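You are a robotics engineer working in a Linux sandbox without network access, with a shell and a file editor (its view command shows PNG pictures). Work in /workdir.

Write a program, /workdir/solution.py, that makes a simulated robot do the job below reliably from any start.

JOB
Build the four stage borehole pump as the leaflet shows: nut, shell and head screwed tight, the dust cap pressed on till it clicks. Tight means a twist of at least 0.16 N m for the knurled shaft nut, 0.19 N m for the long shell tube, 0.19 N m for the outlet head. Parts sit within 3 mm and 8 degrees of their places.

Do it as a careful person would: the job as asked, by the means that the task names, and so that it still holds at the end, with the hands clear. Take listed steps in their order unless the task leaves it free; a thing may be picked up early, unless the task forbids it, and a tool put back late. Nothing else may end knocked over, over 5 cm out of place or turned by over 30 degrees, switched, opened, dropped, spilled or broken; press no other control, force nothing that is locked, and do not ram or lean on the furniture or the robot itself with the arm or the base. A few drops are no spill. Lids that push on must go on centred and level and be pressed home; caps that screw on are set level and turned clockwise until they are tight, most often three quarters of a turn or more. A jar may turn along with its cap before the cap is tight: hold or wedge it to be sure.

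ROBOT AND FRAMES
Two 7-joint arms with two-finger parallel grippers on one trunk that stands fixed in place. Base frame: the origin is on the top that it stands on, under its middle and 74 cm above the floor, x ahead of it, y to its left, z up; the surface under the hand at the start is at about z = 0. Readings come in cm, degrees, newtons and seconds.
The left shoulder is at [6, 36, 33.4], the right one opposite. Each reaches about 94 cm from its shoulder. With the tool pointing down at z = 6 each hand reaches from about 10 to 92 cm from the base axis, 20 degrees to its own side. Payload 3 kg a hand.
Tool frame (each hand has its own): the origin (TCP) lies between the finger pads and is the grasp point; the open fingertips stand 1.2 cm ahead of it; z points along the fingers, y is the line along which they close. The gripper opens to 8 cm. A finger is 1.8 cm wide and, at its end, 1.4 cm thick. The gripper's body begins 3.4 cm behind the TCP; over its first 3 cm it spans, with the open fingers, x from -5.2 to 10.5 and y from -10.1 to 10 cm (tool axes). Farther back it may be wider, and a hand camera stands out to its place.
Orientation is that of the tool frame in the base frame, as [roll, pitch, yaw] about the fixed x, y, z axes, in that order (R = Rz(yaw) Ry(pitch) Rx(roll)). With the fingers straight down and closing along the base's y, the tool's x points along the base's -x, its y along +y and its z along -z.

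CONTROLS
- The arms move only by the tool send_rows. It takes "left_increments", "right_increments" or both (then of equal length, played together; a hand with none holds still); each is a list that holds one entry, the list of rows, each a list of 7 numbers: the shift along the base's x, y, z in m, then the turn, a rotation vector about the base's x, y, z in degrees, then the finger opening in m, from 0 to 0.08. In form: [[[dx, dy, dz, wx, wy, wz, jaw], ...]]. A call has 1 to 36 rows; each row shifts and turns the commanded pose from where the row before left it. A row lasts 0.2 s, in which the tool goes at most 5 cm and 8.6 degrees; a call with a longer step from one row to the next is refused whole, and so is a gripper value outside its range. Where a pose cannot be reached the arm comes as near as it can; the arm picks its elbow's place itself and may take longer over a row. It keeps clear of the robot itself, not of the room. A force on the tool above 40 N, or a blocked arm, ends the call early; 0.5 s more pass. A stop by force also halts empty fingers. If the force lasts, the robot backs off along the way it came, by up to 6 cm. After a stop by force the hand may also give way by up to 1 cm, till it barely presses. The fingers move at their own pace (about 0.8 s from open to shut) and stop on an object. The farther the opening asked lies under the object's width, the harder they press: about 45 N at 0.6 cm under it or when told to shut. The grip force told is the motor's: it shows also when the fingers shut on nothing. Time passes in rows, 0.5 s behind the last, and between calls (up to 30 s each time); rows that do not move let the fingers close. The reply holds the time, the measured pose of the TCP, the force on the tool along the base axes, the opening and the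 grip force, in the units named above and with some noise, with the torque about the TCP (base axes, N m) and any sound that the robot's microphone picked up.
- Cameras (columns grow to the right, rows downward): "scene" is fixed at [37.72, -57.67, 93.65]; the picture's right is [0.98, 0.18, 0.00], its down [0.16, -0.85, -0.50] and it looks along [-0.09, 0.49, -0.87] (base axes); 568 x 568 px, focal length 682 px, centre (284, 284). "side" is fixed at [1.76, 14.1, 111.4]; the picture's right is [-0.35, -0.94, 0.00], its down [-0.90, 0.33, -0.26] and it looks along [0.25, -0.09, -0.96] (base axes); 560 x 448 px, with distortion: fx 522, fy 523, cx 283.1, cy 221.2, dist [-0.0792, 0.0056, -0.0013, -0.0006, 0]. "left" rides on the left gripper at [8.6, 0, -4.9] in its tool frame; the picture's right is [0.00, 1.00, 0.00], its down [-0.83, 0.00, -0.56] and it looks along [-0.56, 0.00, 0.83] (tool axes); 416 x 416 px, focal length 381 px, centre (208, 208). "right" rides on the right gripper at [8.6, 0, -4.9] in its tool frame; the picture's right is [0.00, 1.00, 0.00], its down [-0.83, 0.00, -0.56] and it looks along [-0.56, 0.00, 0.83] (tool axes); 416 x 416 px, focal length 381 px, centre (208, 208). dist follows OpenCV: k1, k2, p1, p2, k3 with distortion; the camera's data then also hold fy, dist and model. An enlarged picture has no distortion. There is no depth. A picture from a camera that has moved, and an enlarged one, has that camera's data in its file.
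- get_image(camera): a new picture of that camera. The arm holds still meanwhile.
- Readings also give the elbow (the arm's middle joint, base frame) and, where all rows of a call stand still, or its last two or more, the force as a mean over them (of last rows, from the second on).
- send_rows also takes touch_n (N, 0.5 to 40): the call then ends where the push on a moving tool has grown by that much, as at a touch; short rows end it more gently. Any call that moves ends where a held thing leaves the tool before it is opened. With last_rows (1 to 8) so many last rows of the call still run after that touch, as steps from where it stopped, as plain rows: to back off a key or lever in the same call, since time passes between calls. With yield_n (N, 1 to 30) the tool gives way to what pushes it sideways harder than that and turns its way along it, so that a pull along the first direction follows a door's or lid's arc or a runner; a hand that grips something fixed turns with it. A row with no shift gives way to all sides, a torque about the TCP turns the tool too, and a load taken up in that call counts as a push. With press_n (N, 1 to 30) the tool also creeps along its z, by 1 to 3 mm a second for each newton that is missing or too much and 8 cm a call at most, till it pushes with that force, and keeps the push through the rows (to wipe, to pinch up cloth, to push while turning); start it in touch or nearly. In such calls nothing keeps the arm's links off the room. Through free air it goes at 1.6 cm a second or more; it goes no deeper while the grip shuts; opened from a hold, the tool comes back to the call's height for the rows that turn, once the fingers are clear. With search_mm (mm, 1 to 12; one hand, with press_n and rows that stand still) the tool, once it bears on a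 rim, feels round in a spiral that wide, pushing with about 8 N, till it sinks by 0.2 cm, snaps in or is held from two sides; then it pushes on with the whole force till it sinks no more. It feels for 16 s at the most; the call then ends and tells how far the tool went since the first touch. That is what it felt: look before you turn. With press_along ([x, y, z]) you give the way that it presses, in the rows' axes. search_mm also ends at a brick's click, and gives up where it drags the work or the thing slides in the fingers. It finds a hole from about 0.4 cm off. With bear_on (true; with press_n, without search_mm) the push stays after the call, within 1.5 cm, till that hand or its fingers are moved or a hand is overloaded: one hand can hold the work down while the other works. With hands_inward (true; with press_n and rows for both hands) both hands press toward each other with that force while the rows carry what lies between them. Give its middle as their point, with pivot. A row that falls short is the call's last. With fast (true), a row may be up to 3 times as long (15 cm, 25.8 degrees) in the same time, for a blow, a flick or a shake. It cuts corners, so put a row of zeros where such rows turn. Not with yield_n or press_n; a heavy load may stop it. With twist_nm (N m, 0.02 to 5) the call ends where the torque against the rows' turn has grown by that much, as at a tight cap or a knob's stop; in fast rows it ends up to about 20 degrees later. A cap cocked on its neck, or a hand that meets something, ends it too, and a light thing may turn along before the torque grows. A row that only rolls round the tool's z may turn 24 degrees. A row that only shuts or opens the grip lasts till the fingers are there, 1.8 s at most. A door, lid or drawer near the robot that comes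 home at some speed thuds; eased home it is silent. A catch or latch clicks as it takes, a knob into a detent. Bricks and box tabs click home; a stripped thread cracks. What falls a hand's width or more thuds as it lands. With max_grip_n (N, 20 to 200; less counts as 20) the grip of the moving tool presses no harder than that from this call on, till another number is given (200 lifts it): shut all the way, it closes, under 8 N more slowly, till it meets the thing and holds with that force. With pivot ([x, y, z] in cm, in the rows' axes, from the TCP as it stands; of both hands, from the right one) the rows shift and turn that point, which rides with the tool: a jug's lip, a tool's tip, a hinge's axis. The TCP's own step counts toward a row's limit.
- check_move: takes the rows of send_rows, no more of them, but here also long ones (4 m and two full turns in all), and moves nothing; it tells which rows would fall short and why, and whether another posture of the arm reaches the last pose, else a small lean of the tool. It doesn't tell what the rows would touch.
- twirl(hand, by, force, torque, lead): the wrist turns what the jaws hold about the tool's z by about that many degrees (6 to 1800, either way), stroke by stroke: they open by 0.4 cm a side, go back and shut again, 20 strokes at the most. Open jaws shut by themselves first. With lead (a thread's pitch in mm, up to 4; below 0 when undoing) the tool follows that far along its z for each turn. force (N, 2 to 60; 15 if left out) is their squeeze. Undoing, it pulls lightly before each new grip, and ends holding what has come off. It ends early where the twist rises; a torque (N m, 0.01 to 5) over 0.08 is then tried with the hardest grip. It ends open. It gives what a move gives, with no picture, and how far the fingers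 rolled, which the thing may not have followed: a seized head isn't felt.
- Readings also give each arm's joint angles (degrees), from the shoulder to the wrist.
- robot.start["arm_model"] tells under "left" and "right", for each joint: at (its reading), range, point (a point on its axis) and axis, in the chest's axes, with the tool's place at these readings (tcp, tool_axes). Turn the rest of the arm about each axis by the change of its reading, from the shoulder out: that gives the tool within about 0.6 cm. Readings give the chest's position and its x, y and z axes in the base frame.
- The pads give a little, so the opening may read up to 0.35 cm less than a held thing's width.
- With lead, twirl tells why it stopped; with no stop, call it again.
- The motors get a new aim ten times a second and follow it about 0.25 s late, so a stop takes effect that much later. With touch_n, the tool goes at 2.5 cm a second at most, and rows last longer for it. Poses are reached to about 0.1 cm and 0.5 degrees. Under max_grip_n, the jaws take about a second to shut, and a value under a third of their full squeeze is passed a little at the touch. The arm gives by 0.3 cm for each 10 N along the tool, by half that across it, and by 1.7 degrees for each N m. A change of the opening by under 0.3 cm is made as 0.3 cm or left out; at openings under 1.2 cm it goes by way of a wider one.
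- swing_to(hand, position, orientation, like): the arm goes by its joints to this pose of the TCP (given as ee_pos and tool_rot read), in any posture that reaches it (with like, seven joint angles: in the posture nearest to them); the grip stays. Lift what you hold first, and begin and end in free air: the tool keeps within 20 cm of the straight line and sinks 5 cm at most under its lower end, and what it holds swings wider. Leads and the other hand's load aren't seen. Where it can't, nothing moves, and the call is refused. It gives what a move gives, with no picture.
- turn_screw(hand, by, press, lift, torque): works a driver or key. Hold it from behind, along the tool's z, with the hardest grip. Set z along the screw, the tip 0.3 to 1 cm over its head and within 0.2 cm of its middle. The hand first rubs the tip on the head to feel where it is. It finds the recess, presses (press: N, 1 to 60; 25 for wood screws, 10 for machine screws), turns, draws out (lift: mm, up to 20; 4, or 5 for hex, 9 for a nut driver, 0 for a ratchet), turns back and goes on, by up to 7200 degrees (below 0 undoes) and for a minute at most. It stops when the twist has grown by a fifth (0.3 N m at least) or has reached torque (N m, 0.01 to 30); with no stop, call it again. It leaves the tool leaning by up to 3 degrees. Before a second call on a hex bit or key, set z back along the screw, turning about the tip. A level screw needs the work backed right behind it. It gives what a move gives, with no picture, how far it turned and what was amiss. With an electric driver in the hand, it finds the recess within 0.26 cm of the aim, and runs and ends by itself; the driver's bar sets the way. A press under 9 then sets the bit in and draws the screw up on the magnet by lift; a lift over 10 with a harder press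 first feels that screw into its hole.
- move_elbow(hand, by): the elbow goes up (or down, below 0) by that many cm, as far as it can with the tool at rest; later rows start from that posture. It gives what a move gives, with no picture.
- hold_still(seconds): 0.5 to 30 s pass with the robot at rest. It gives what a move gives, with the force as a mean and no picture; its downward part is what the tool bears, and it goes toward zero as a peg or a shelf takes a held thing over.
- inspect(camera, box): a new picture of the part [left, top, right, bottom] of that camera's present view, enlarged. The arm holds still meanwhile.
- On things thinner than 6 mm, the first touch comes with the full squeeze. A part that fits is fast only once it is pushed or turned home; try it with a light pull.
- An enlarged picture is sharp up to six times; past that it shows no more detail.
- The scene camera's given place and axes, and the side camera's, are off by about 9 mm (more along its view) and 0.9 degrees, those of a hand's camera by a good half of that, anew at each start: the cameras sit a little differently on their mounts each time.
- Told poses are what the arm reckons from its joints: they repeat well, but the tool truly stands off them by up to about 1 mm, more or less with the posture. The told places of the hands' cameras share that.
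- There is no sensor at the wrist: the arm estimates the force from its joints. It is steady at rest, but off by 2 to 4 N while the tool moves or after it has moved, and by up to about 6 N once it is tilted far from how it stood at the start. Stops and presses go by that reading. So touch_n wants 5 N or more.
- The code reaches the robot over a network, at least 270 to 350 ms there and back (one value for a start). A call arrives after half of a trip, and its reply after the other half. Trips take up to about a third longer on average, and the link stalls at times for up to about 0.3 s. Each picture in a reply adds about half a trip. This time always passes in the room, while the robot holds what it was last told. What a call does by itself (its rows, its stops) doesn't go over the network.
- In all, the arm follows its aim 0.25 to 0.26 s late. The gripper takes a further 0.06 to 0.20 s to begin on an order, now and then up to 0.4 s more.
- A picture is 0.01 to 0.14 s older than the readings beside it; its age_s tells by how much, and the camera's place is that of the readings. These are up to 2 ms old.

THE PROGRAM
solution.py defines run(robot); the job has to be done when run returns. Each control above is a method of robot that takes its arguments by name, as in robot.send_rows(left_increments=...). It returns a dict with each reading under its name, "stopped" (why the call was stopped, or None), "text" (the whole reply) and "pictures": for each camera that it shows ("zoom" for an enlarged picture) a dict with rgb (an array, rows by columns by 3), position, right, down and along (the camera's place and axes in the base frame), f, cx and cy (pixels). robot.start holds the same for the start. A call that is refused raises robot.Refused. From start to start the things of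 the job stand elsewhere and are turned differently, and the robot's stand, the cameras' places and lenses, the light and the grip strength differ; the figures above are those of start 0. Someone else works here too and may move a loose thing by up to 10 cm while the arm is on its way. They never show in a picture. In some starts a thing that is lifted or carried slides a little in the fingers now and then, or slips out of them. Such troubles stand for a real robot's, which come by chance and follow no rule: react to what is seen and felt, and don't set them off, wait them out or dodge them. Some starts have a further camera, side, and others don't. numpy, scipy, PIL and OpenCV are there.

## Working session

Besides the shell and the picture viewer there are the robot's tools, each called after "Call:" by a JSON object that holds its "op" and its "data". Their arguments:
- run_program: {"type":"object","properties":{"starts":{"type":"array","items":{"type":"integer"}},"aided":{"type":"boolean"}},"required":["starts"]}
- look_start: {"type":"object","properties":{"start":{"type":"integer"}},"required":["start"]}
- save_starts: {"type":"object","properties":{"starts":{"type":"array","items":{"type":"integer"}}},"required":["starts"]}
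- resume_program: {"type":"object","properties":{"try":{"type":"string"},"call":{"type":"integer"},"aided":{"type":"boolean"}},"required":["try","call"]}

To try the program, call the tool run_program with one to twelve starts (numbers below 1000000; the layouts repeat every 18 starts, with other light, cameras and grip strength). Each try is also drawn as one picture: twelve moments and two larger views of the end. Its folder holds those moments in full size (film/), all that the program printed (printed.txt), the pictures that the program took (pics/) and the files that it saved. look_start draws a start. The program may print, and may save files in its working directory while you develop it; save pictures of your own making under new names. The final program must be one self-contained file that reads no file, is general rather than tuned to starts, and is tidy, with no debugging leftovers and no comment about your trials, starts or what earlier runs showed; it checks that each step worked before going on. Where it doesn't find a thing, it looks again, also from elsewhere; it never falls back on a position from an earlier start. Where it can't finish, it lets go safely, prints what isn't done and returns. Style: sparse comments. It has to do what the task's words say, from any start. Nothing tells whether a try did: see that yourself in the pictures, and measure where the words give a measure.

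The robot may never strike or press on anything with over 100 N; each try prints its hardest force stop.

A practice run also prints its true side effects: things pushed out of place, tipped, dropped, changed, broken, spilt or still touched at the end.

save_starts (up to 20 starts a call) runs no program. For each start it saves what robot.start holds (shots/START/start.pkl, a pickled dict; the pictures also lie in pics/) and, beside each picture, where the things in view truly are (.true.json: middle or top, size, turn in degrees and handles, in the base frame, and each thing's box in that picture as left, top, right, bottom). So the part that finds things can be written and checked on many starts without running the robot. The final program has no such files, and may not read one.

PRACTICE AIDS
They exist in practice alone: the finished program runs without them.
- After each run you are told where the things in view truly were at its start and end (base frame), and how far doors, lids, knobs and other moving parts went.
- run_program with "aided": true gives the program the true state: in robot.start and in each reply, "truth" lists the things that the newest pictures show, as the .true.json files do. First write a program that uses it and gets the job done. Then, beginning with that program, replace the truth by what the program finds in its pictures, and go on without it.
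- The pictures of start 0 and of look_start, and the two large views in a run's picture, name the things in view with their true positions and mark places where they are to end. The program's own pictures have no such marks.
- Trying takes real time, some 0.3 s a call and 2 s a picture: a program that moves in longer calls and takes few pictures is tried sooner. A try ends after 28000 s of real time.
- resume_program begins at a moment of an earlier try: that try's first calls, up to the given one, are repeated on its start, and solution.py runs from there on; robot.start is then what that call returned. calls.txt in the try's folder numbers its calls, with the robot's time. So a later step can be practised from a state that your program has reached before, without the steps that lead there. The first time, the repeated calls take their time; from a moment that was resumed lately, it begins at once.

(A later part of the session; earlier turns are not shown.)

Call:
{"op": "run_program", "data": {"starts": [200,201,202,203,204,205,206,207,208,209]}}

```text
start 200: the program ran to its end; ended at 1448 s after 662 calls; force stops 0; side effects: none; picture: runs/046_start200/film.png
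truly, at the start (base frame, cm): strainer sleeve middle [45.0, 16.4, 1.4], turned -25.0 degrees; stage bowl middle [37.5, -15.0, 0.8], turned -173.0 degrees; stage impeller middle [48.2, 7.1, 0.9], turned -45.0 degrees; diffuser plate middle [18.1, 14.0, 0.5], turned -101.0 degrees; stage bowl middle [32.1, 13.7, 0.8], turned -161.0 degrees; stage impeller middle [44.6, -24.3, 0.9], turned 128.0 degrees; diffuser plate middle [23.9, 29.0, 0.5], turned 62.0 degrees; stage bowl middle [7.7, 19.4, 0.8], turned 169.0 degrees; stage impeller middle [48.6, -6.9, 0.9], turned 140.0 degrees; diffuser plate middle [10.8, -18.8, 0.5], turned -47.0 degrees; stage bowl middle [55.5, 27.2, 0.8], turned 91.0 degrees; stage impeller middle [44.2, -34.3, 0.9], turned 6.0 degrees; diffuser plate middle [17.1, -5.9, 0.5], turned 138.0 degrees; top bearing middle [46.3, -15.7, 0.7], turned 139.0 degrees; check valve middle [25.7, -6.4, 2.1], turned -83.0 degrees; knurled shaft nut middle [43.7, 26.2, 0.6], turned -17.0 degrees
truly, at the end (base frame, cm): strainer sleeve middle [38.5, -1.0, 4.4], turned -97.0 degrees; stage bowl middle [38.5, -1.0, 7.6], turned -152.0 degrees; stage impeller middle [38.5, -1.0, 8.2], turned -32.0 degrees; diffuser plate middle [38.5, -1.0, 8.7], turned -82.0 degrees; stage bowl middle [38.5, -1.1, 11.9], turned -172.0 degrees; stage impeller middle [38.5, -1.0, 10.4], turned 91.0 degrees; diffuser plate middle [38.5, -1.0, 13.0], turned 91.0 degrees; stage bowl middle [38.5, -1.1, 14.1], turned -149.0 degrees; stage impeller middle [38.5, -1.0, 14.7], turned 151.0 degrees; diffuser plate middle [38.6, -1.0, 10.8], turned -87.0 degrees; stage bowl middle [38.5, -1.0, 9.8], turned 1.0 degrees; stage impeller middle [38.5, -1.0, 12.6], turned 30.0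 degrees; diffuser plate middle [38.5, -1.0, 15.2], turned 168.0 degrees; top bearing middle [38.5, -1.0, 16.2], turned 89.0 degrees; check valve middle [25.7, -6.4, 2.1], turned -83.0 degrees; knurled shaft nut middle [38.5, -1.0, 17.7], turned -77.0 degrees
The bowl did not stay in the fingers.
Trying again: the nut does not get tight.
Trying again: the nut sticks on the pump.
Trying again: the nut sticks on the pump.
Stopped: the nut sticks on the pump.
Not fitted: nut, tube, head, valve, cap.

start 201: the program ran to its end; ended at 1571 s after 683 calls; force stops 0; side effects: none; picture: runs/046_start201/film.png
truly, at the start (base frame, cm): strainer sleeve middle [26.3, -15.2, 1.4], turned 5.0 degrees; stage bowl middle [30.9, 21.6, 0.8], turned 139.0 degrees; stage impeller middle [26.9, -39.5, 0.9], turned 67.0 degrees; diffuser plate middle [48.5, -10.9, 0.5], turned -79.0 degrees; stage bowl middle [32.6, 39.1, 0.8], turned 134.0 degrees; stage impeller middle [19.8, -25.9, 0.9], turned -148.0 degrees; diffuser plate middle [43.9, 26.0, 0.5], turned 12.0 degrees; stage bowl middle [10.8, 15.7, 0.8], turned 129.0 degrees; stage impeller middle [18.1, -13.1, 0.9], turned 120.0 degrees; diffuser plate middle [47.7, -19.3, 0.5], turned 177.0 degrees; stage bowl middle [28.3, 9.3, 0.8], turned 47.0 degrees; stage impeller middle [42.4, -38.4, 0.9], turned 116.0 degrees; diffuser plate middle [26.8, -28.9, 0.5], turned 4.0 degrees; top bearing middle [23.7, -3.9, 0.7], turned -6.0 degrees; check valve middle [38.4, -26.2, 2.1], turned -169.0 degrees; knurled shaft nut middle [16.6, 9.2, 0.6], turned -165.0 degrees
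truly, at the end (base frame, cm): strainer sleeve middle [38.5, -6.0, 4.4], turned -68.0 degrees; stage bowl middle [38.5, -6.0, 11.9], turned 108.0 degrees; stage impeller middle [38.5, -6.0, 14.7], turned 89.0 degrees; diffuser plate middle [38.5, -6.0, 15.2], turned -90.0 degrees; stage bowl middle [38.5, -6.0, 9.8], turned -76.0 degrees; stage impeller middle [38.5, -6.0, 12.6], turned 90.0 degrees; diffuser plate middle [38.5, -6.0, 13.0], turned -96.0 degrees; stage bowl middle [38.5, -6.0, 14.1], turned 179.0 degrees; stage impeller middle [38.5, -6.0, 10.4], turned 150.0 degrees; diffuser plate middle [38.5, -6.1, 10.8], turned -83.0 degrees; stage bowl middle [38.5, -6.0, 7.6], turned 25.0 degrees; stage impeller middle [38.5, -6.0, 8.2], turned 151.0 degrees; diffuser plate middle [38.5, -6.0, 8.7], turned 24.0 degrees; top bearing middle [38.5, -6.0, 16.2], turned -36.0 degrees; check valve middle [38.5, -6.1, 21.4], turned 141.0 degrees; knurled shaft nut middle [38.5, -6.0, 17.7], turned 155.0 degrees
Heard: snap.
The pump is built.

start 202: the program ran to its end; ended at 1757 s after 778 calls; force stops 1, the hardest at 40 N; side effects: none; picture: runs/046_start202/film.png
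truly, at the start (base frame, cm): strainer sleeve middle [24.3, -14.4, 1.4], turned 74.0 degrees; stage bowl middle [19.7, -2.1, 0.8], turned -76.0 degrees; stage impeller middle [30.3, 9.8, 0.9], turned 166.0 degrees; diffuser plate middle [21.1, 19.4, 0.5], turned -175.0 degrees; stage bowl middle [49.6, 38.2, 0.8], turned 164.0 degrees; stage impeller middle [11.8, -11.7, 0.9], turned -63.0 degrees; diffuser plate middle [38.3, 25.6, 0.5], turned 81.0 degrees; stage bowl middle [40.2, 35.3, 0.8], turned 7.0 degrees; stage impeller middle [38.2, -30.8, 0.9], turned -141.0 degrees; diffuser plate middle [46.1, -32.6, 0.5], turned 145.0 degrees; stage bowl middle [48.4, -10.9, 0.8], turned 174.0 degrees; stage impeller middle [39.5, -20.5, 0.9], turned 44.0 degrees; diffuser plate middle [49.0, -22.5, 0.5], turned -165.0 degrees; top bearing middle [28.5, -45.9, 0.7], turned -2.0 degrees; check valve middle [19.4, -26.1, 2.1], turned -53.0 degrees; knurled shaft nut middle [24.3, 8.7, 0.6], turned 175.0 degrees
truly, at the end (base frame, cm): strainer sleeve middle [38.5, -1.0, 4.4], turned 8.0 degrees; stage bowl middle [38.5, -1.0, 7.6], turned -106.0 degrees; stage impeller middle [38.5, -1.0, 8.2], turned 150.0 degrees; diffuser plate middle [38.5, -1.0, 10.8], turned -166.0 degrees; stage bowl middle [38.5, -1.0, 11.9], turned 104.0 degrees; stage impeller middle [38.5, -1.0, 14.7], turned -86.0 degrees; diffuser plate middle [38.5, -1.0, 13.0], turned 31.0 degrees; stage bowl middle [38.5, -1.0, 9.8], turned -173.0 degrees; stage impeller middle [38.5, -1.0, 12.6], turned -150.0 degrees; diffuser plate middle [38.5, -1.0, 8.7], turned -175.0 degrees; stage bowl middle [38.5, -1.0, 14.1], turned -166.0 degrees; stage impeller middle [38.5, -1.0, 10.4], turned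 90.0 degrees; diffuser plate middle [38.5, -1.1, 15.2], turned -136.0 degrees; top bearing middle [38.5, -1.0, 16.2], turned 63.0 degrees; check valve middle [38.5, -1.0, 21.4], turned -134.0 degrees; knurled shaft nut middle [38.5, -1.0, 17.7], turned 139.0 degrees
The head is not where it was seen.
Heard: snap.
The pump is built.

start 203: the program ran to its end; ended at 3461 s after 1366 calls; force stops 0; side effects: none; picture: runs/046_start203/film.png
truly, at the start (base frame, cm): strainer sleeve middle [47.1, 12.7, 1.4], turned -50.0 degrees; stage bowl middle [54.6, 43.5, 0.8], turned 147.0 degrees; stage impeller middle [10.7, 24.8, 0.9], turned 9.0 degrees; diffuser plate middle [36.6, 30.8, 0.5], turned 59.0 degrees; stage bowl middle [21.1, 19.7, 0.8], turned -93.0 degrees; stage impeller middle [40.4, -15.1, 0.9], turned -32.0 degrees; diffuser plate middle [23.8, 39.4, 0.5], turned -135.0 degrees; stage bowl middle [19.3, 31.5, 0.8], turned 8.0 degrees; stage impeller middle [8.7, 12.0, 0.9], turned 3.0 degrees; diffuser plate middle [29.7, 20.3, 0.5], turned 109.0 degrees; stage bowl middle [45.1, 27.4, 0.8], turned -133.0 degrees; stage impeller middle [28.5, -3.3, 0.9], turned 43.0 degrees; diffuser plate middle [20.9, -10.0, 0.5], turned 111.0 degrees; top bearing middle [40.4, -7.1, 0.7], turned 4.0 degrees; check valve middle [44.2, -24.6, 2.1], turned -16.0 degrees; knurled shaft nut middle [39.5, -1.1, 0.6], turned 35.0 degrees
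truly, at the end (base frame, cm): strainer sleeve middle [38.5, 14.0, 4.4], turned -1.0 degrees; stage bowl middle [38.5, 13.9, 9.8], turned 77.0 degrees; stage impeller middle [38.5, 14.0, 12.6], turned 30.0 degrees; diffuser plate middle [38.5, 14.0, 10.8], turned -110.0 degrees; stage bowl middle [38.5, 14.0, 7.6], turned -83.0 degrees; diffuser plate middle [38.5, 14.0, 13.0], turned -15.0 degrees; stage bowl middle [38.4, 14.0, 14.1], turned 119.0 degrees; stage impeller middle [2.0, 17.0, 0.9], turned 5.0 degrees; diffuser plate middle [29.7, 20.3, 0.5], turned 109.0 degrees; stage bowl middle [38.5, 14.0, 11.9], turned 136.0 degrees; stage impeller middle [38.5, 14.0, 8.2], turned 89.0 degrees; diffuser plate middle [38.5, 14.0, 8.7], turned 103.0 degrees; top bearing middle [40.4, -7.1, 0.7], turned 4.0 degrees; check valve middle [44.2, -24.6, 2.1], turned -16.0 degrees; knurled shaft nut middle [39.5, -1.1, 0.6], turned 35.0 degrees; long shell tube middle [36.7, 44.7, 2.7], turned 162.0 degrees
The impeller did not stay in the fingers.
Trying again: a impeller is nowhere to be seen.
Trying again: a impeller is nowhere to be seen.
Trying again: a impeller is nowhere to be seen.
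Stopped: a impeller is nowhere to be seen.
Not fitted: impeller, diffuser, bearing, nut, tube, head, valve, cap.

start 204: the program ran to its end; ended at 1627 s after 693 calls; force stops 0; side effects: none; picture: runs/046_start204/film.png
truly, at the start (base frame, cm): strainer sleeve middle [19.6, 15.4, 1.4], turned -31.0 degrees; stage bowl middle [48.3, 21.7, 0.8], turned 163.0 degrees; stage impeller middle [16.3, -44.2, 0.9], turned -37.0 degrees; diffuser plate middle [18.6, 24.7, 0.5], turned -157.0 degrees; stage bowl middle [43.2, 6.3, 0.8], turned 166.0 degrees; stage impeller middle [32.1, -46.9, 0.9], turned 1.0 degrees; diffuser plate middle [45.9, 14.1, 0.5], turned 96.0 degrees; stage bowl middle [30.4, 14.0, 0.8], turned 166.0 degrees; stage impeller middle [11.4, -20.4, 0.9], turned -97.0 degrees; diffuser plate middle [34.4, -23.6, 0.5], turned -11.0 degrees; stage bowl middle [38.5, 26.2, 0.8], turned -139.0 degrees; stage impeller middle [51.7, -35.8, 0.9], turned 18.0 degrees; diffuser plate middle [25.9, -10.6, 0.5], turned 25.0 degrees; top bearing middle [17.9, -16.8, 0.7], turned 87.0 degrees; check valve middle [47.3, -29.8, 2.1], turned 4.0 degrees; knurled shaft nut middle [47.4, -3.8, 0.6], turned -72.0 degrees
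truly, at the end (base frame, cm): strainer sleeve middle [38.5, -6.0, 4.4], turned -31.0 degrees; stage bowl middle [38.5, -6.0, 14.1], turned 154.0 degrees; stage impeller middle [38.5, -6.0, 14.7], turned 30.0 degrees; diffuser plate middle [38.5, -6.0, 10.8], turned -137.0 degrees; stage bowl middle [38.5, -6.0, 9.8], turned 145.0 degrees; stage impeller middle [38.5, -6.0, 10.4], turned 31.0 degrees; diffuser plate middle [38.5, -6.0, 8.7], turned 26.0 degrees; stage bowl middle [38.5, -6.0, 7.6], turned 145.0 degrees; stage impeller middle [38.5, -6.0, 12.6], turned 151.0 degrees; diffuser plate middle [38.5, -6.0, 15.2], turned 20.0 degrees; stage bowl middle [38.5, -6.0, 11.9], turned 162.0 degrees; stage impeller middle [38.5, -6.0, 8.2], turned 92.0 degrees; diffuser plate middle [38.5, -6.0, 13.0], turned -45.0 degrees; top bearing middle [38.5, -6.0, 16.2], turned 127.0 degrees; check valve middle [38.5, -6.0, 21.4], turned 28.0 degrees; knurled shaft nut middle [38.5, -6.0, 17.7], turned -52.0 degrees
Heard: snap.
The pump is built.

start 205: the program ran to its end; ended at 1735 s after 764 calls; force stops 0; side effects: none; picture: runs/046_start205/film.png
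truly, at the start (base frame, cm): strainer sleeve middle [20.0, 26.9, 1.4], turned 31.0 degrees; stage bowl middle [28.4, 7.5, 0.8], turned -152.0 degrees; stage impeller middle [36.0, 3.9, 0.9], turned 130.0 degrees; diffuser plate middle [22.1, 18.3, 0.5], turned 79.0 degrees; stage bowl middle [29.8, 32.0, 0.8], turned 11.0 degrees; stage impeller middle [35.2, -3.4, 0.9], turned -7.0 degrees; diffuser plate middle [25.1, 52.0, 0.5], turned -3.0 degrees; stage bowl middle [28.2, 41.2, 0.8], turned -126.0 degrees; stage impeller middle [22.0, -1.0, 0.9], turned 50.0 degrees; diffuser plate middle [26.2, -19.9, 0.5], turned 88.0 degrees; stage bowl middle [33.4, 24.1, 0.8], turned 16.0 degrees; stage impeller middle [28.6, -4.5, 0.9], turned 161.0 degrees; diffuser plate middle [45.8, -17.0, 0.5], turned -161.0 degrees; top bearing middle [13.3, 13.0, 0.7], turned -130.0 degrees; check valve middle [12.1, 2.1, 2.1], turned 36.0 degrees; knurled shaft nut middle [49.9, 38.6, 0.6], turned 140.0 degrees
truly, at the end (base frame, cm): strainer sleeve middle [38.5, 13.9, 4.4], turned 53.0 degrees; stage bowl middle [38.5, 14.0, 11.9], turned -91.0 degrees; stage impeller middle [38.5, 14.0, 10.4], turned 151.0 degrees; diffuser plate middle [38.5, 14.0, 8.7], turned 89.0 degrees; stage bowl middle [38.5, 14.0, 7.6], turned -19.0 degrees; stage impeller middle [38.5, 14.0, 12.6], turned 30.0 degrees; diffuser plate middle [38.5, 14.0, 10.9], turned -54.0 degrees; stage bowl middle [38.5, 14.0, 9.8], turned 175.0 degrees; stage impeller middle [38.5, 14.0, 8.2], turned 90.0 degrees; diffuser plate middle [38.5, 14.0, 13.0], turned 106.0 degrees; stage bowl middle [38.5, 14.0, 14.1], turned -14.0 degrees; stage impeller middle [38.5, 14.0, 14.7], turned 150.0 degrees;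 diffuser plate middle [38.5, 14.0, 15.2], turned -151.0 degrees; top bearing middle [38.5, 14.0, 16.2], turned -98.0 degrees; check valve middle [38.5, 14.0, 21.4], turned 55.0 degrees; knurled shaft nut middle [38.5, 14.0, 17.7], turned 71.0 degrees
The bowl did not stay in the fingers.
Heard: snap.
The pump is built.

start 206: the program ran to its end; ended at 2092 s after 856 calls; force stops 0; side effects: none; picture: runs/046_start206/film.png
truly, at the start (base frame, cm): strainer sleeve middle [25.5, 6.7, 1.4], turned 22.0 degrees; stage bowl middle [29.7, 15.6, 0.8], turned 132.0 degrees; stage impeller middle [18.1, 1.9, 0.9], turned -166.0 degrees; diffuser plate middle [9.2, 8.8, 0.5], turned 44.0 degrees; stage bowl middle [26.7, 26.4, 0.8], turned -106.0 degrees; stage impeller middle [44.9, -28.6, 0.9], turned -132.0 degrees; diffuser plate middle [49.2, 7.3, 0.5], turned 176.0 degrees; stage bowl middle [41.8, 35.4, 0.8], turned -172.0 degrees; stage impeller middle [40.8, -5.5, 0.9], turned -151.0 degrees; diffuser plate middle [33.6, -24.5, 0.5], turned 74.0 degrees; stage bowl middle [38.7, 16.7, 0.8], turned -166.0 degrees; stage impeller middle [25.0, -1.3, 0.9], turned -152.0 degrees; diffuser plate middle [21.0, -14.3, 0.5], turned -173.0 degrees; top bearing middle [22.2, -28.9, 0.7], turned 47.0 degrees; check valve middle [48.9, -9.1, 2.1], turned 10.0 degrees; knurled shaft nut middle [43.9, 26.2, 0.6], turned 25.0 degrees
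truly, at the end (base frame, cm): strainer sleeve middle [38.5, 4.0, 4.4], turned 1.0 degrees; stage bowl middle [38.5, 4.0, 7.6], turned 132.0 degrees; stage impeller middle [38.5, 4.0, 8.2], turned 150.0 degrees; diffuser plate middle [38.4, 4.0, 13.0], turned 125.0 degrees; stage bowl middle [38.4, 4.0, 14.1], turned -135.0 degrees; stage impeller middle [38.5, 4.0, 12.6], turned -89.0 degrees; diffuser plate middle [38.4, 4.0, 15.2], turned 157.0 degrees; stage bowl middle [38.5, 4.0, 9.8], turned 9.0 degrees; stage impeller middle [38.5, 4.0, 14.7], turned -150.0 degrees; diffuser plate middle [38.5, 4.0, 8.7], turned 135.0 degrees; stage bowl middle [38.4, 4.0, 11.9], turned 166.0 degrees; stage impeller middle [38.5, 4.0, 10.4], turned -149.0 degrees; diffuser plate middle [38.4, 4.0, 10.8], turned 149.0 degrees; top bearing middle [38.5, 4.0, 16.2], turned 108.0 degrees; check valve middle [38.5, 4.0, 21.4], turned 31.0 degrees; knurled shaft nut middle [38.5, 4.0, 17.7], turned 12.0 degrees
The tube has to be reversed.
Heard: snap.
The pump is built.

start 207: the program ran to its end; ended at 1545 s after 664 calls; force stops 0; side effects: none; picture: runs/046_start207/film.png
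truly, at the start (base frame, cm): strainer sleeve middle [8.7, 17.5, 1.4], turned -60.0 degrees; stage bowl middle [17.5, 8.7, 0.8], turned 126.0 degrees; stage impeller middle [30.0, -10.5, 0.9], turned 28.0 degrees; diffuser plate middle [26.5, 47.4, 0.5], turned 165.0 degrees; stage bowl middle [29.2, 32.9, 0.8], turned -11.0 degrees; stage impeller middle [50.9, -26.7, 0.9], turned -158.0 degrees; diffuser plate middle [37.2, 25.4, 0.5], turned -149.0 degrees; stage bowl middle [19.1, 28.3, 0.8], turned -95.0 degrees; stage impeller middle [21.7, -20.8, 0.9], turned -143.0 degrees; diffuser plate middle [47.3, 8.3, 0.5], turned -166.0 degrees; stage bowl middle [40.0, 38.5, 0.8], turned -2.0 degrees; stage impeller middle [27.2, -1.3, 0.9], turned 170.0 degrees; diffuser plate middle [32.5, -21.0, 0.5], turned -75.0 degrees; top bearing middle [39.2, -6.8, 0.7], turned 70.0 degrees; check valve middle [49.9, -5.6, 2.1], turned -156.0 degrees; knurled shaft nut middle [40.2, 14.2, 0.6], turned -30.0 degrees
truly, at the end (base frame, cm): strainer sleeve middle [38.5, 4.0, 4.4], turned -2.0 degrees; stage bowl middle [38.5, 4.0, 11.9], turned 156.0 degrees; stage impeller middle [38.5, 4.0, 12.6], turned 30.0 degrees; diffuser plate middle [38.5, 4.0, 10.8], turned 105.0 degrees; stage bowl middle [38.5, 4.0, 9.8], turned -41.0 degrees; stage impeller middle [38.5, 4.0, 8.2], turned -150.0 degrees; diffuser plate middle [38.6, 4.0, 13.0], turned -143.0 degrees; stage bowl middle [38.6, 4.0, 14.1], turned -145.0 degrees; stage impeller middle [38.5, 4.0, 14.7], turned -88.0 degrees; diffuser plate middle [38.5, 4.0, 15.2], turned 173.0 degrees; stage bowl middle [38.5, 4.0, 7.6], turned 168.0 degrees; stage impeller middle [38.5, 4.0, 10.4], turned -149.0 degrees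; diffuser plate middle [38.5, 4.0, 8.7], turned -45.0 degrees; top bearing middle [38.5, 4.0, 16.2], turned 81.0 degrees; check valve middle [38.5, 4.0, 21.4], turned -138.0 degrees; knurled shaft nut middle [38.5, 4.0, 17.7], turned -38.0 degrees
Heard: snap.
The pump is built.

start 208: the program ran to its end; ended at 2260 s after 884 calls; force stops 1, the hardest at 40 N; side effects: none; picture: runs/046_start208/film.png
truly, at the start (base frame, cm): strainer sleeve middle [22.2, -5.0, 1.4], turned -96.0 degrees; stage bowl middle [26.1, 16.7, 0.8], turned -167.0 degrees; stage impeller middle [31.1, -5.2, 0.9], turned 171.0 degrees; diffuser plate middle [14.4, -0.9, 0.5], turned 170.0 degrees; stage bowl middle [51.4, 37.5, 0.8], turned -67.0 degrees; stage impeller middle [35.6, -15.8, 0.9], turned -119.0 degrees; diffuser plate middle [27.5, 41.3, 0.5], turned -113.0 degrees; stage bowl middle [18.4, 27.7, 0.8], turned -127.0 degrees; stage impeller middle [16.8, -24.2, 0.9], turned 62.0 degrees; diffuser plate middle [47.5, -11.5, 0.5], turned -175.0 degrees; stage bowl middle [43.7, 13.4, 0.8], turned -134.0 degrees; stage impeller middle [35.8, -36.4, 0.9], turned -105.0 degrees; diffuser plate middle [27.7, -14.1, 0.5], turned 151.0 degrees; top bearing middle [13.7, -14.4, 0.7], turned 152.0 degrees; check valve middle [47.7, 5.3, 2.1], turned -45.0 degrees; knurled shaft nut middle [37.8, -5.3, 0.6], turned -173.0 degrees
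truly, at the end (base frame, cm): strainer sleeve middle [38.5, 4.0, 4.4], turned -83.0 degrees; stage bowl middle [38.5, 4.0, 7.6], turned -157.0 degrees; stage impeller middle [38.5, 4.0, 8.2], turned 150.0 degrees; diffuser plate middle [38.5, 4.0, 10.8], turned 171.0 degrees; stage bowl middle [38.5, 3.9, 9.8], turned -137.0 degrees; stage impeller middle [38.5, 4.0, 10.4], turned 30.0 degrees; diffuser plate middle [38.5, 4.0, 13.0], turned -160.0 degrees; stage bowl middle [38.5, 3.9, 11.9], turned -106.0 degrees; stage impeller middle [38.5, 4.0, 14.7], turned 92.0 degrees; diffuser plate middle [38.5, 4.0, 15.2], turned 169.0 degrees; stage bowl middle [38.5, 4.0, 14.1], turned -142.0 degrees; stage impeller middle [38.5, 4.0, 12.6], turned -30.0 degrees; diffuser plate middle [38.5, 3.9, 8.7], turned -178.0 degrees; top bearing middle [38.5, 4.0, 16.2], turned -114.0 degrees; check valve middle [38.5, 4.0, 21.4], turned 44.0 degrees; knurled shaft nut middle [38.5, 4.0, 17.7], turned -128.0 degrees
The tube has to be reversed.
Trying again: stopped (right hand): the force on the tool passed its limit at 40 N (the readings are from after the stop); the commanded pose is now the measured one.
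Heard: thud.
Heard: snap.
The pump is built.

start 209: the program ran to its end; ended at 2887 s after 1139 calls; force stops 1, the hardest at 40 N; side effects: none; picture: runs/046_start209/film.png
truly, at the start (base frame, cm): strainer sleeve middle [12.1, 0.9, 1.4], turned -6.0 degrees; stage bowl middle [8.0, 16.7, 0.8], turned -70.0 degrees; stage impeller middle [19.4, -25.8, 0.9], turned 95.0 degrees; diffuser plate middle [44.2, 27.1, 0.5], turned -165.0 degrees; stage bowl middle [21.6, 10.3, 0.8], turned -24.0 degrees; stage impeller middle [23.0, -11.6, 0.9], turned 46.0 degrees; diffuser plate middle [36.1, 33.8, 0.5], turned 50.0 degrees; stage bowl middle [18.0, 21.7, 0.8], turned 94.0 degrees; stage impeller middle [29.0, -19.3, 0.9], turned 37.0 degrees; diffuser plate middle [9.4, -16.2, 0.5], turned 173.0 degrees; stage bowl middle [34.6, 12.7, 0.8], turned 43.0 degrees; stage impeller middle [49.1, 13.7, 0.9], turned 167.0 degrees; diffuser plate middle [32.8, -42.4, 0.5], turned 13.0 degrees; top bearing middle [48.2, 3.5, 0.7], turned -63.0 degrees; check valve middle [55.3, -33.9, 2.1], turned -29.0 degrees; knurled shaft nut middle [25.0, -0.4, 0.6], turned 93.0 degrees
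truly, at the end (base frame, cm): strainer sleeve middle [38.5, -6.0, 4.4], turned 22.0 degrees; stage bowl middle [38.5, -6.0, 11.9], turned -2.0 degrees; stage impeller middle [38.5, -6.0, 14.7], turned -26.0 degrees; diffuser plate middle [38.5, -6.0, 10.8], turned 148.0 degrees; stage bowl middle [38.5, -6.0, 14.1], turned -41.0 degrees; stage impeller middle [38.5, -6.0, 12.6], turned 94.0 degrees; diffuser plate middle [38.5, -6.0, 13.0], turned -7.0 degrees; stage bowl middle [38.5, -6.0, 9.8], turned 87.0 degrees; stage impeller middle [38.5, -6.0, 10.4], turned 33.0 degrees; diffuser plate middle [38.4, -6.0, 15.2], turned 107.0 degrees; stage bowl middle [38.5, -6.0, 7.6], turned -7.0 degrees; stage impeller middle [38.5, -6.0, 8.2], turned 151.0 degrees; diffuser plate middle [38.5, -6.0, 8.7], turned 63.0 degrees; top bearing middle [38.5, -6.0, 16.2], turned -63.0 degrees; check valve middle [38.5, -6.0, 21.4], turned 23.0 degrees; knurled shaft nut middle [38.5, -6.0, 17.7], turned 80.0 degrees
The sleeve is not where it was seen.
Trying again: stopped (right hand): the force on the tool passed its limit at 40 N (the readings are from after the stop); the commanded pose is now the measured one.
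The tube has to be reversed.
Heard: thud.
The tube slipped out on the way.
The tube has to be reversed.
Heard: snap.
The pump is built.
```

```bash
cd /workdir && ls runs | tail -14 && ls runs/046_start200 && cmp solution.py keep/sol_a.py && cat src/j_job.py
```

```text
044_start85
044_start87
044_start88
045_start79
046_start200
046_start201
046_start202
046_start203
046_start204
046_start205
046_start206
046_start207
046_start208
046_start209
calls.txt
film
film.png
pics
printed.txt
solution.py
# ---------------------------------------------------------------- the job

STACK = ([('sleeve', 3.0)] + [(kind, SEAT + rise + STAGE * stage) for stage in range(4)
                              for kind, rise in (('bowl', 0), ('impeller', 0.5), ('diffuser', 1.4))] + [('bearing', SEAT + 4 * STAGE)])
# The height of the foot where the thread begins and where it ends, the pitch in mm, and the twist in N m to turn it with.
THREADS = {'nut': (17.8, 17.05, 1.25, 0.22), 'tube': (6.4, 5.9, 1.5, 0.3), 'head': (19.0, 18.5, 1.5, 0.3)}
CAP_SEAT, CAP_PUSHES = 22.2, (16, 23, 30)
ORDER = STACK + [(kind, thread[1]) for kind, thread in THREADS.items()] + [('valve', 19.3), ('cap', CAP_SEAT)]


class Fitter(Hands):
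    def __init__(self, robot):
        super().__init__(robot)
        self.axis = self.yaw = None
        self.reversals = 0

    def note(self, fitted):
        self.fitted = fitted
        self.pump = pump_shape(fitted, self.phase)
        x, y, _ = self.base[self.hand]
        self.room.pump = self.room.pump[:2] + [(x, y, SHAPES[kind].radius + 0.1, z + SHAPES[kind].height) for kind, z in fitted[-3:]]

    def pump_sight(self, picture, *covers):
        return sight(picture, self.pump, lambda x: (self.base[self.hand] + x[:3], turn([0, 0, self.base_yaw])), *covers)

    def on_axis(self, height):
        return self.pose_for(self.axis + height * UP, self.yaw)

    def height(self):
        """How high the held part's foot is."""
        p, R = self.pose(self.hand)
        return (p + R @ self.held.p - self.axis)[2]

    def align(self):
        """Looks at the held part and the pump, and holds the one just over the other; tells whether it was seen well."""
        hand, thing = self.hand, self.held
        picture = self.snap(hand)
        if not self.in_hand(picture):
            return False
        p, R = picture.tool
        edges = self.pump_sight(picture, (thing.shape, p + R @ thing.p, R @ thing.R))
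        shift, support = fit([edges], np.zeros(3), [0.06, 0.06, 0.02], (0.12, 0.08, 0.05, 0.03))
        print('pump', shift.round(2), round(support, 2))  # dev
        self.axis = self.base[hand] + shift * (support > 0.25) + picture.drift
        p, R = self.on_axis(self.pump.height + 0.5)
        if self.line(hand, p, R):
            return False
        self.trim(hand, p, R)
        return True

    def sink(self, height, step=0.2):
        """Lowers the held part's foot to a height; tells whether something stopped it."""
        hand = self.hand
        return self.line(hand, self.aim[hand][0] - (self.height() - height) * UP, step=step, touch_n=7)

    def rise(self, height):
        hand = self.hand
        return self.line(hand, self.aim[hand][0] + (height - self.height()) * UP, step=1.0, touch_n=15)

    def feel_down(self, goal, engaged):
        """Lowers the held part towards goal, working it past edges that it catches on above engaged."""
        hand, thing = self.hand, self.held
        twists, before = [5, -5, 11, -11, 18, -18, 26], np.inf
        for _ in range(11):
            self.sink(goal, 0.25)
            height = self.height()
            print('sunk', thing.kind, 'goal', round(goal, 2), 'at', round(height, 2), bool(self.last['stopped']))  # dev
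            if height < engaged or not self.holds():
                break
            self.rise(height + 0.3)
            if thing.kind == 'impeller' and abs(height - HEX_TOP) < 0.4 and twists:
                p, R = self.on_axis(height + 0.3)
                about, foot = turn([0, 0, twists.pop(0)]), self.axis + (height + 0.3) * UP
                self.line(hand, foot + about @ (p - foot), about @ R)
            elif height > before - 0.2:
                self.rows(hand, [np.zeros(6)] * 2, press_n=8, search_mm=3, press_along=[0, 0, -1])
                print('searched to', round(self.height(), 2))  # dev
                if self.height() < goal - 0.2:
                    self.rise(goal)
                if not engaged < self.height() < height - 0.2:
                    break
            before = height
        return self.holds() and self.height() < engaged

    def way_down(self, top, low):
        return self.way_to(lambda yaw: self.pose_for(self.base[self.hand] + low * UP, yaw), top - low, True)

    def at_pump(self):
        return np.hypot(*(self.pose(self.hand)[0] - self.base[self.hand])[:2]) < 7

    def insert(self, kind, leans, depths):
        """Fetches a part and lowers it into the pump; depths() gives the height to go for and that which has to be passed.
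        Tells whether the part is still in hand there."""
        for _ in range(7):
            self.fetch(kind, leans)
            top = self.pump.height + 2
            way = self.way_down(top, depths()[0])
            if way and self.carry(way[2]):
                self.axis, self.yaw = self.base[self.hand], way[1]
                for _ in range(2):
                    if not self.align():
                        break
                    if self.feel_down(*depths()):
                        return True
                    if not self.holds():
                        break
                    self.rise(top)
            if self.holds():
                self.set_down()
            elif self.at_pump():
                print(f'The {kind} slipped out at the pump.')
                self.withdraw()
                return False
            else:
                self.search(kind, self.give_up())
        raise Trouble(f'the {kind} does not go in')

    def withdraw(self):
        hand, height = self.hand, self.height()
        top = max(self.pump.height, height + self.held.shape.height)
        self.let_go(opening_for(self.span) - 0.6)
        self.line(hand, self.aim[hand][0] + (top + 2 - height) * UP)

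    def measure(self, kind, low, high):
        """Looks from two sides for a part on the pump with its foot between two heights.
        Returns where the foot is from the base, the part's tilt and how well the pictures bear that out."""
        hand, shape = self.hand, SHAPES[kind]
        base, upright = self.base[hand], turn([0, 0, self.base_yaw + self.phase])
        self.room.pump.append((*base[:2], shape.radius + 0.1, high + shape.height))
        pictures = self.two_views(hand, base + (low + high + shape.height) / 2 * UP, max(17, self.pump.height - low + 13),
                                  (48, 56), max(5.5, (high - low + shape.height) / 2 + 2))

        def fitted(height):
            def pose(x):
                R = turn([x[6], x[7], 0]) @ upright @ turn([0, 0, x[8]])
                return base + height * UP + x[:3] + x[3:6] + (UP - R[:, 2]) * shape.height / 2, R

            own = [sight(picture, shape, pose, (self.pump, base, np.eye(3))) for picture in pictures]
            rest = [self.pump_sight(picture, (shape, *pose(np.zeros(9)))) for picture in pictures]
            x, _ = fit(own + rest, np.zeros(9), [0.06, 0.06, 0.03, 0.4, 0.4, 0.4, 6, 6, 8], (0.2, 0.12, 0.07, 0.04, 0.03))
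            return height * UP + x[3:6], np.hypot(x[6], x[7]), np.concatenate([edges.support for edges in own] + [[0]]).mean()

        foot, tilt, support = max(map(fitted, np.arange(low, high + 0.1, 0.5)), key=lambda result: result[2])
        print('measured', kind, (foot - low * UP).round(2), round(tilt, 1), round(support, 2))  # dev
        return foot, tilt, support

    def confirm(self, kind, seat):
        """Checks in pictures that a part sits in its place, and then counts it as fitted."""
        for _ in range(2):
            foot, tilt, support = self.measure(kind, seat, seat)
            if support > 0.42 and np.linalg.norm(foot - seat * UP) < 0.25 and tilt < 6:
                self.note(self.fitted + [(kind, seat)])
                return True
        print(f'The {kind} does not sit right.')
        return False

    def lowest(self, height):
        """How near to a height the held part's foot can be brought: the shaft's tip must not meet the hand."""
        for z in np.arange(SHAFT_TOP, height, -0.1):
            p, R = self.pose_for((z - 0.1) * UP, 0)
            if post_gaps(placed(HAND_BALLS, p, R), [(0, 0, 0.5, SHAFT_TOP)]).min() < 0.05:
                return z
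        return height

    def reach_for(self, kind, height):
        """Lowers the open fingers round a part on the pump."""
        hand, self.span = self.hand, GRIPS[kind][0]
        self.grip(hand, opening_for(self.span))
        for lean in (0, 45, 52):
            self.held = thing = Thing(kind, np.zeros(3))
            p, R = grasp_pose(thing, 0, lean)
            thing.p, thing.R = -p @ R, R.T
            low, top = self.lowest(height), max(self.pump.height, height + thing.shape.height) + 2
            way = self.way_down(top, low) if low < height + 0.9 else None
            if way:
                self.travel(hand, way[2])
                self.axis, self.yaw = self.base[hand], way[1]
                self.line(hand, *self.on_axis(top))
                self.sink(low, 0.4)
                return
        self.held = None
        raise Trouble(f'no way to take the {kind} off the pump')

    def lift_off(self):
        """Puts the part that the fingers are round back on the bench."""
        hand, kind = self.hand, self.held.kind
        self.grip(hand, 0, max_grip_n=200)
        if self.holds() and self.rise(self.pump.height + 2) and self.holds():
            raise Trouble(f'the {kind} sticks on the pump')
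        if self.holds():
            self.note(self.fitted)
            self.load[hand] = self.held.balls()
            self.set_down()
        else:
            self.withdraw()

    def reclaim(self, kind, seat, may_stay=False):
        """Gets a part that has gone amiss at the pump back among those on the bench, unless it drops into its place and may stay."""
        for _ in range(3):
            foot, tilt, support = self.measure(kind, seat, self.pump.height + 0.5)
            if support < 0.38:
                break
            if may_stay and foot[2] < seat + 0.2 and tilt < 6 and self.confirm(kind, seat):
                return
            self.reach_for(kind, foot[2])
            self.lift_off()
            if not self.missing()[kind]:
                return
        self.search(kind, self.base[self.hand])
        self.note(self.fitted)

    def put_on(self, kind, leans, seat, depths):
        for _ in range(4):
            if self.insert(kind, leans, depths):
                self.withdraw()
            if not self.confirm(kind, seat):
                self.reclaim(kind, seat, True)
            if (kind, seat) in self.fitted:
                return
        raise Trouble(f'the {kind} does not sit in its place')

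    def thread_on(self, kind, seat):
        def depths():
            low = self.lowest(seat + (0.9 if kind == 'impeller' else 0.35))
            return low, max(low + 0.3, HEX_TOP - 0.7) if kind == 'impeller' else low + 0.3

        leans = STEEP if kind == 'impeller' or seat > 13 else DEEP if seat < 11.5 else dict.fromkeys(STEEP, 3.0) | DEEP
        self.put_on(kind, leans, seat, depths)

    def centre_hand(self):
        """Opens the fingers a little and puts the tool's own axis on the pump's."""
        hand, thing = self.hand, self.held
        p, R = self.pose(hand)
        self.aim[hand] = p, R
        self.grip(hand, self.span + 1.2)
        thing.p, thing.R = thing.p * [0, 0, 1], np.diag([-1.0, 1.0, -1.0])
        p, R = np.r_[self.axis[:2], p[2]], downward(yaw_of(R))
        self.line(hand, p, R)
        self.trim(hand, p, R)

    def withstands(self):
        """Whether the part bears a firm twist. The reading with open fingers is the arm's own friction."""
        hand = self.hand
        self.grip(hand, 0, max_grip_n=200)
        peak = 0.0
        for _ in range(6):
            self.rows(hand, [np.r_[0, 0, 0, 0, 0, -1.0]] * 2)
            peak = max(peak, self.twist(hand))
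            if peak > 0.5:
                break
        self.grip(hand, self.span + 1.2)
        print('withstands', peak, self.twist(hand))  # dev
        return peak - max(self.twist(hand), 0.1) > 0.22

    def tighten(self, kind):
        """Screws the held part down; tells whether it got tight."""
        _, seat, lead, torque = THREADS[kind]
        for _ in range(8):
            self.centre_hand()
            left = np.clip((self.height() - seat) / lead * 3600 + 360, 360, 1080)
            reply = self.call('twirl', hand=self.hand, by=float(left), force=20, torque=torque, lead=lead)
            self.aim[self.hand] = self.pose(self.hand)
            print('twirled', kind, round(self.height(), 2))  # dev
            if (reply['stopped'] or 'twist' in reply['text'] or self.height() < seat - 0.2) and self.withstands():
                self.withdraw()
                if not self.confirm(kind, seat):
                    raise Trouble(f'the {kind} is tight, but not in its place')
                return True
            if self.height() < seat - 0.35:
                break
        return False

    def set_on_thread(self, kind):
        start, seat = THREADS[kind][:2]
        for _ in range(4):
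            if self.insert(kind, LEVEL, lambda: (start - 0.9, start + 0.25)):
                return
            self.reclaim(kind, seat)
        raise Trouble(f'the {kind} keeps slipping')

    def screw_on(self, kind):
        self.set_on_thread(kind)
        if not self.tighten(kind):
            raise Trouble(f'the {kind} does not get tight')

    def unscrew_tube(self):
        hand, (_, seat, lead, _) = self.hand, THREADS['tube']
        self.reach_for('tube', seat)
        for _ in range(4):
            self.centre_hand()
            self.call('twirl', hand=hand, by=-1260, force=25, torque=1.5, lead=-lead)
            self.aim[hand] = self.pose(hand)
            self.grip(hand, 0, max_grip_n=200)
            if not self.rise(self.height() + 1) and self.holds():
                break
        else:
            raise Trouble('the tube does not come off')
        self.note(self.fitted[:-1])
        self.lift_off()

    def fit_head(self):
        """Only one end of the tube takes the head, and both look alike: where the head sinks in flush, the tube is reversed."""
        start, flush = THREADS['head'][:2]
        self.set_on_thread('head')
        if self.height() > (start + flush) / 2:
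            if self.tighten('head'):
                return
            self.sink(flush)
        print('The tube has to be reversed.')
        self.lift_off()
        if self.missing()['head']:
            self.reclaim('head', flush)
        self.reversals += 1
        if self.reversals > 4:
            raise Trouble('the head finds no thread in the tube')
        self.unscrew_tube()
        if self.missing()['tube']:
            self.reclaim('tube', THREADS['tube'][1])
        self.fetch('tube', BACKWARD)
        self.set_down(90)

    def press_cap(self):
        before = len(self.events)

        def clicked():
            return any('snap' in event or 'click' in event for event in self.events[before:])

        for _ in range(4):
            if self.insert('cap', LEVEL, lambda: (CAP_SEAT - 0.3, CAP_SEAT + 0.45)):
                for force in CAP_PUSHES:
                    if not clicked():
                        self.rows(self.hand, [np.zeros(6)] * 8, press_n=force)
                if not clicked():
                    self.line(self.hand, self.aim[self.hand][0] - 1.3 * UP, step=0.1)
                    self.rise(self.height() + 0.05)
                self.withdraw()
            if clicked() and self.confirm('cap', CAP_SEAT):
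                return
            self.reclaim('cap', CAP_SEAT)
        raise Trouble('the cap does not click on')

    def fit_next(self):
        kind, seat = ORDER[len(self.fitted)]
        if self.missing()[kind]:
            self.reclaim(kind, seat, kind not in (*THREADS, 'cap'))
        elif self.missing():
            self.search(next(iter(self.missing())))
        elif kind == 'head':
            self.fit_head()
        elif kind in THREADS:
            self.screw_on(kind)
        elif kind == 'valve':
            self.put_on(kind, LEVEL, seat, lambda: (seat + 0.5, seat + 1))
        elif kind == 'cap':
            self.press_cap()
        else:
            self.thread_on(kind, seat)

    def lower_in_place(self):
        hand, (p, _) = self.hand, self.aim[self.hand]
        self.line(hand, p * [1, 1, 0], step=0.4, touch_n=6)
        self.let_go(opening_for(self.span))
        self.line(hand, p, step=1.0, touch_n=9)

    def free_hand(self):
        """Leaves what is held on the pump or the bench."""
        if self.held and self.at_pump() and self.axis is not None and self.height() < self.pump.height:
            self.withdraw()
        elif self.held and self.holds():
            try:
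                self.set_down()
            except Trouble:
                if self.held:
                    self.lower_in_place()
        self.held = self.load[self.hand] = None

    def build(self):
        self.look_round()
        self.note([])
        setbacks = 0
        while len(self.fitted) < len(ORDER):
            try:
                self.fit_next()
            except Trouble as trouble:
                setbacks += 1
                if setbacks > 3:
                    raise
                print(f'Trying again: {trouble}.')
                self.free_hand()

    def retire(self):
        self.free_hand()
        for hand in (self.hand, HANDS[self.hand == 'left']):
            self.park(hand)


def run(robot):
    fitter = Fitter(robot)
    for step in (fitter.build, fitter.retire):
        try:
            step()
        except Exception as trouble:
            print(f'Stopped: {trouble}.')
            import traceback; traceback.print_exc(limit=-4, file=__import__('sys').stdout)  # dev
    left = [kind for kind, _ in ORDER[len(fitter.fitted):]]
    print('Not fitted: ' + ', '.join(left) + '.' if left else 'The pump is built.')
```

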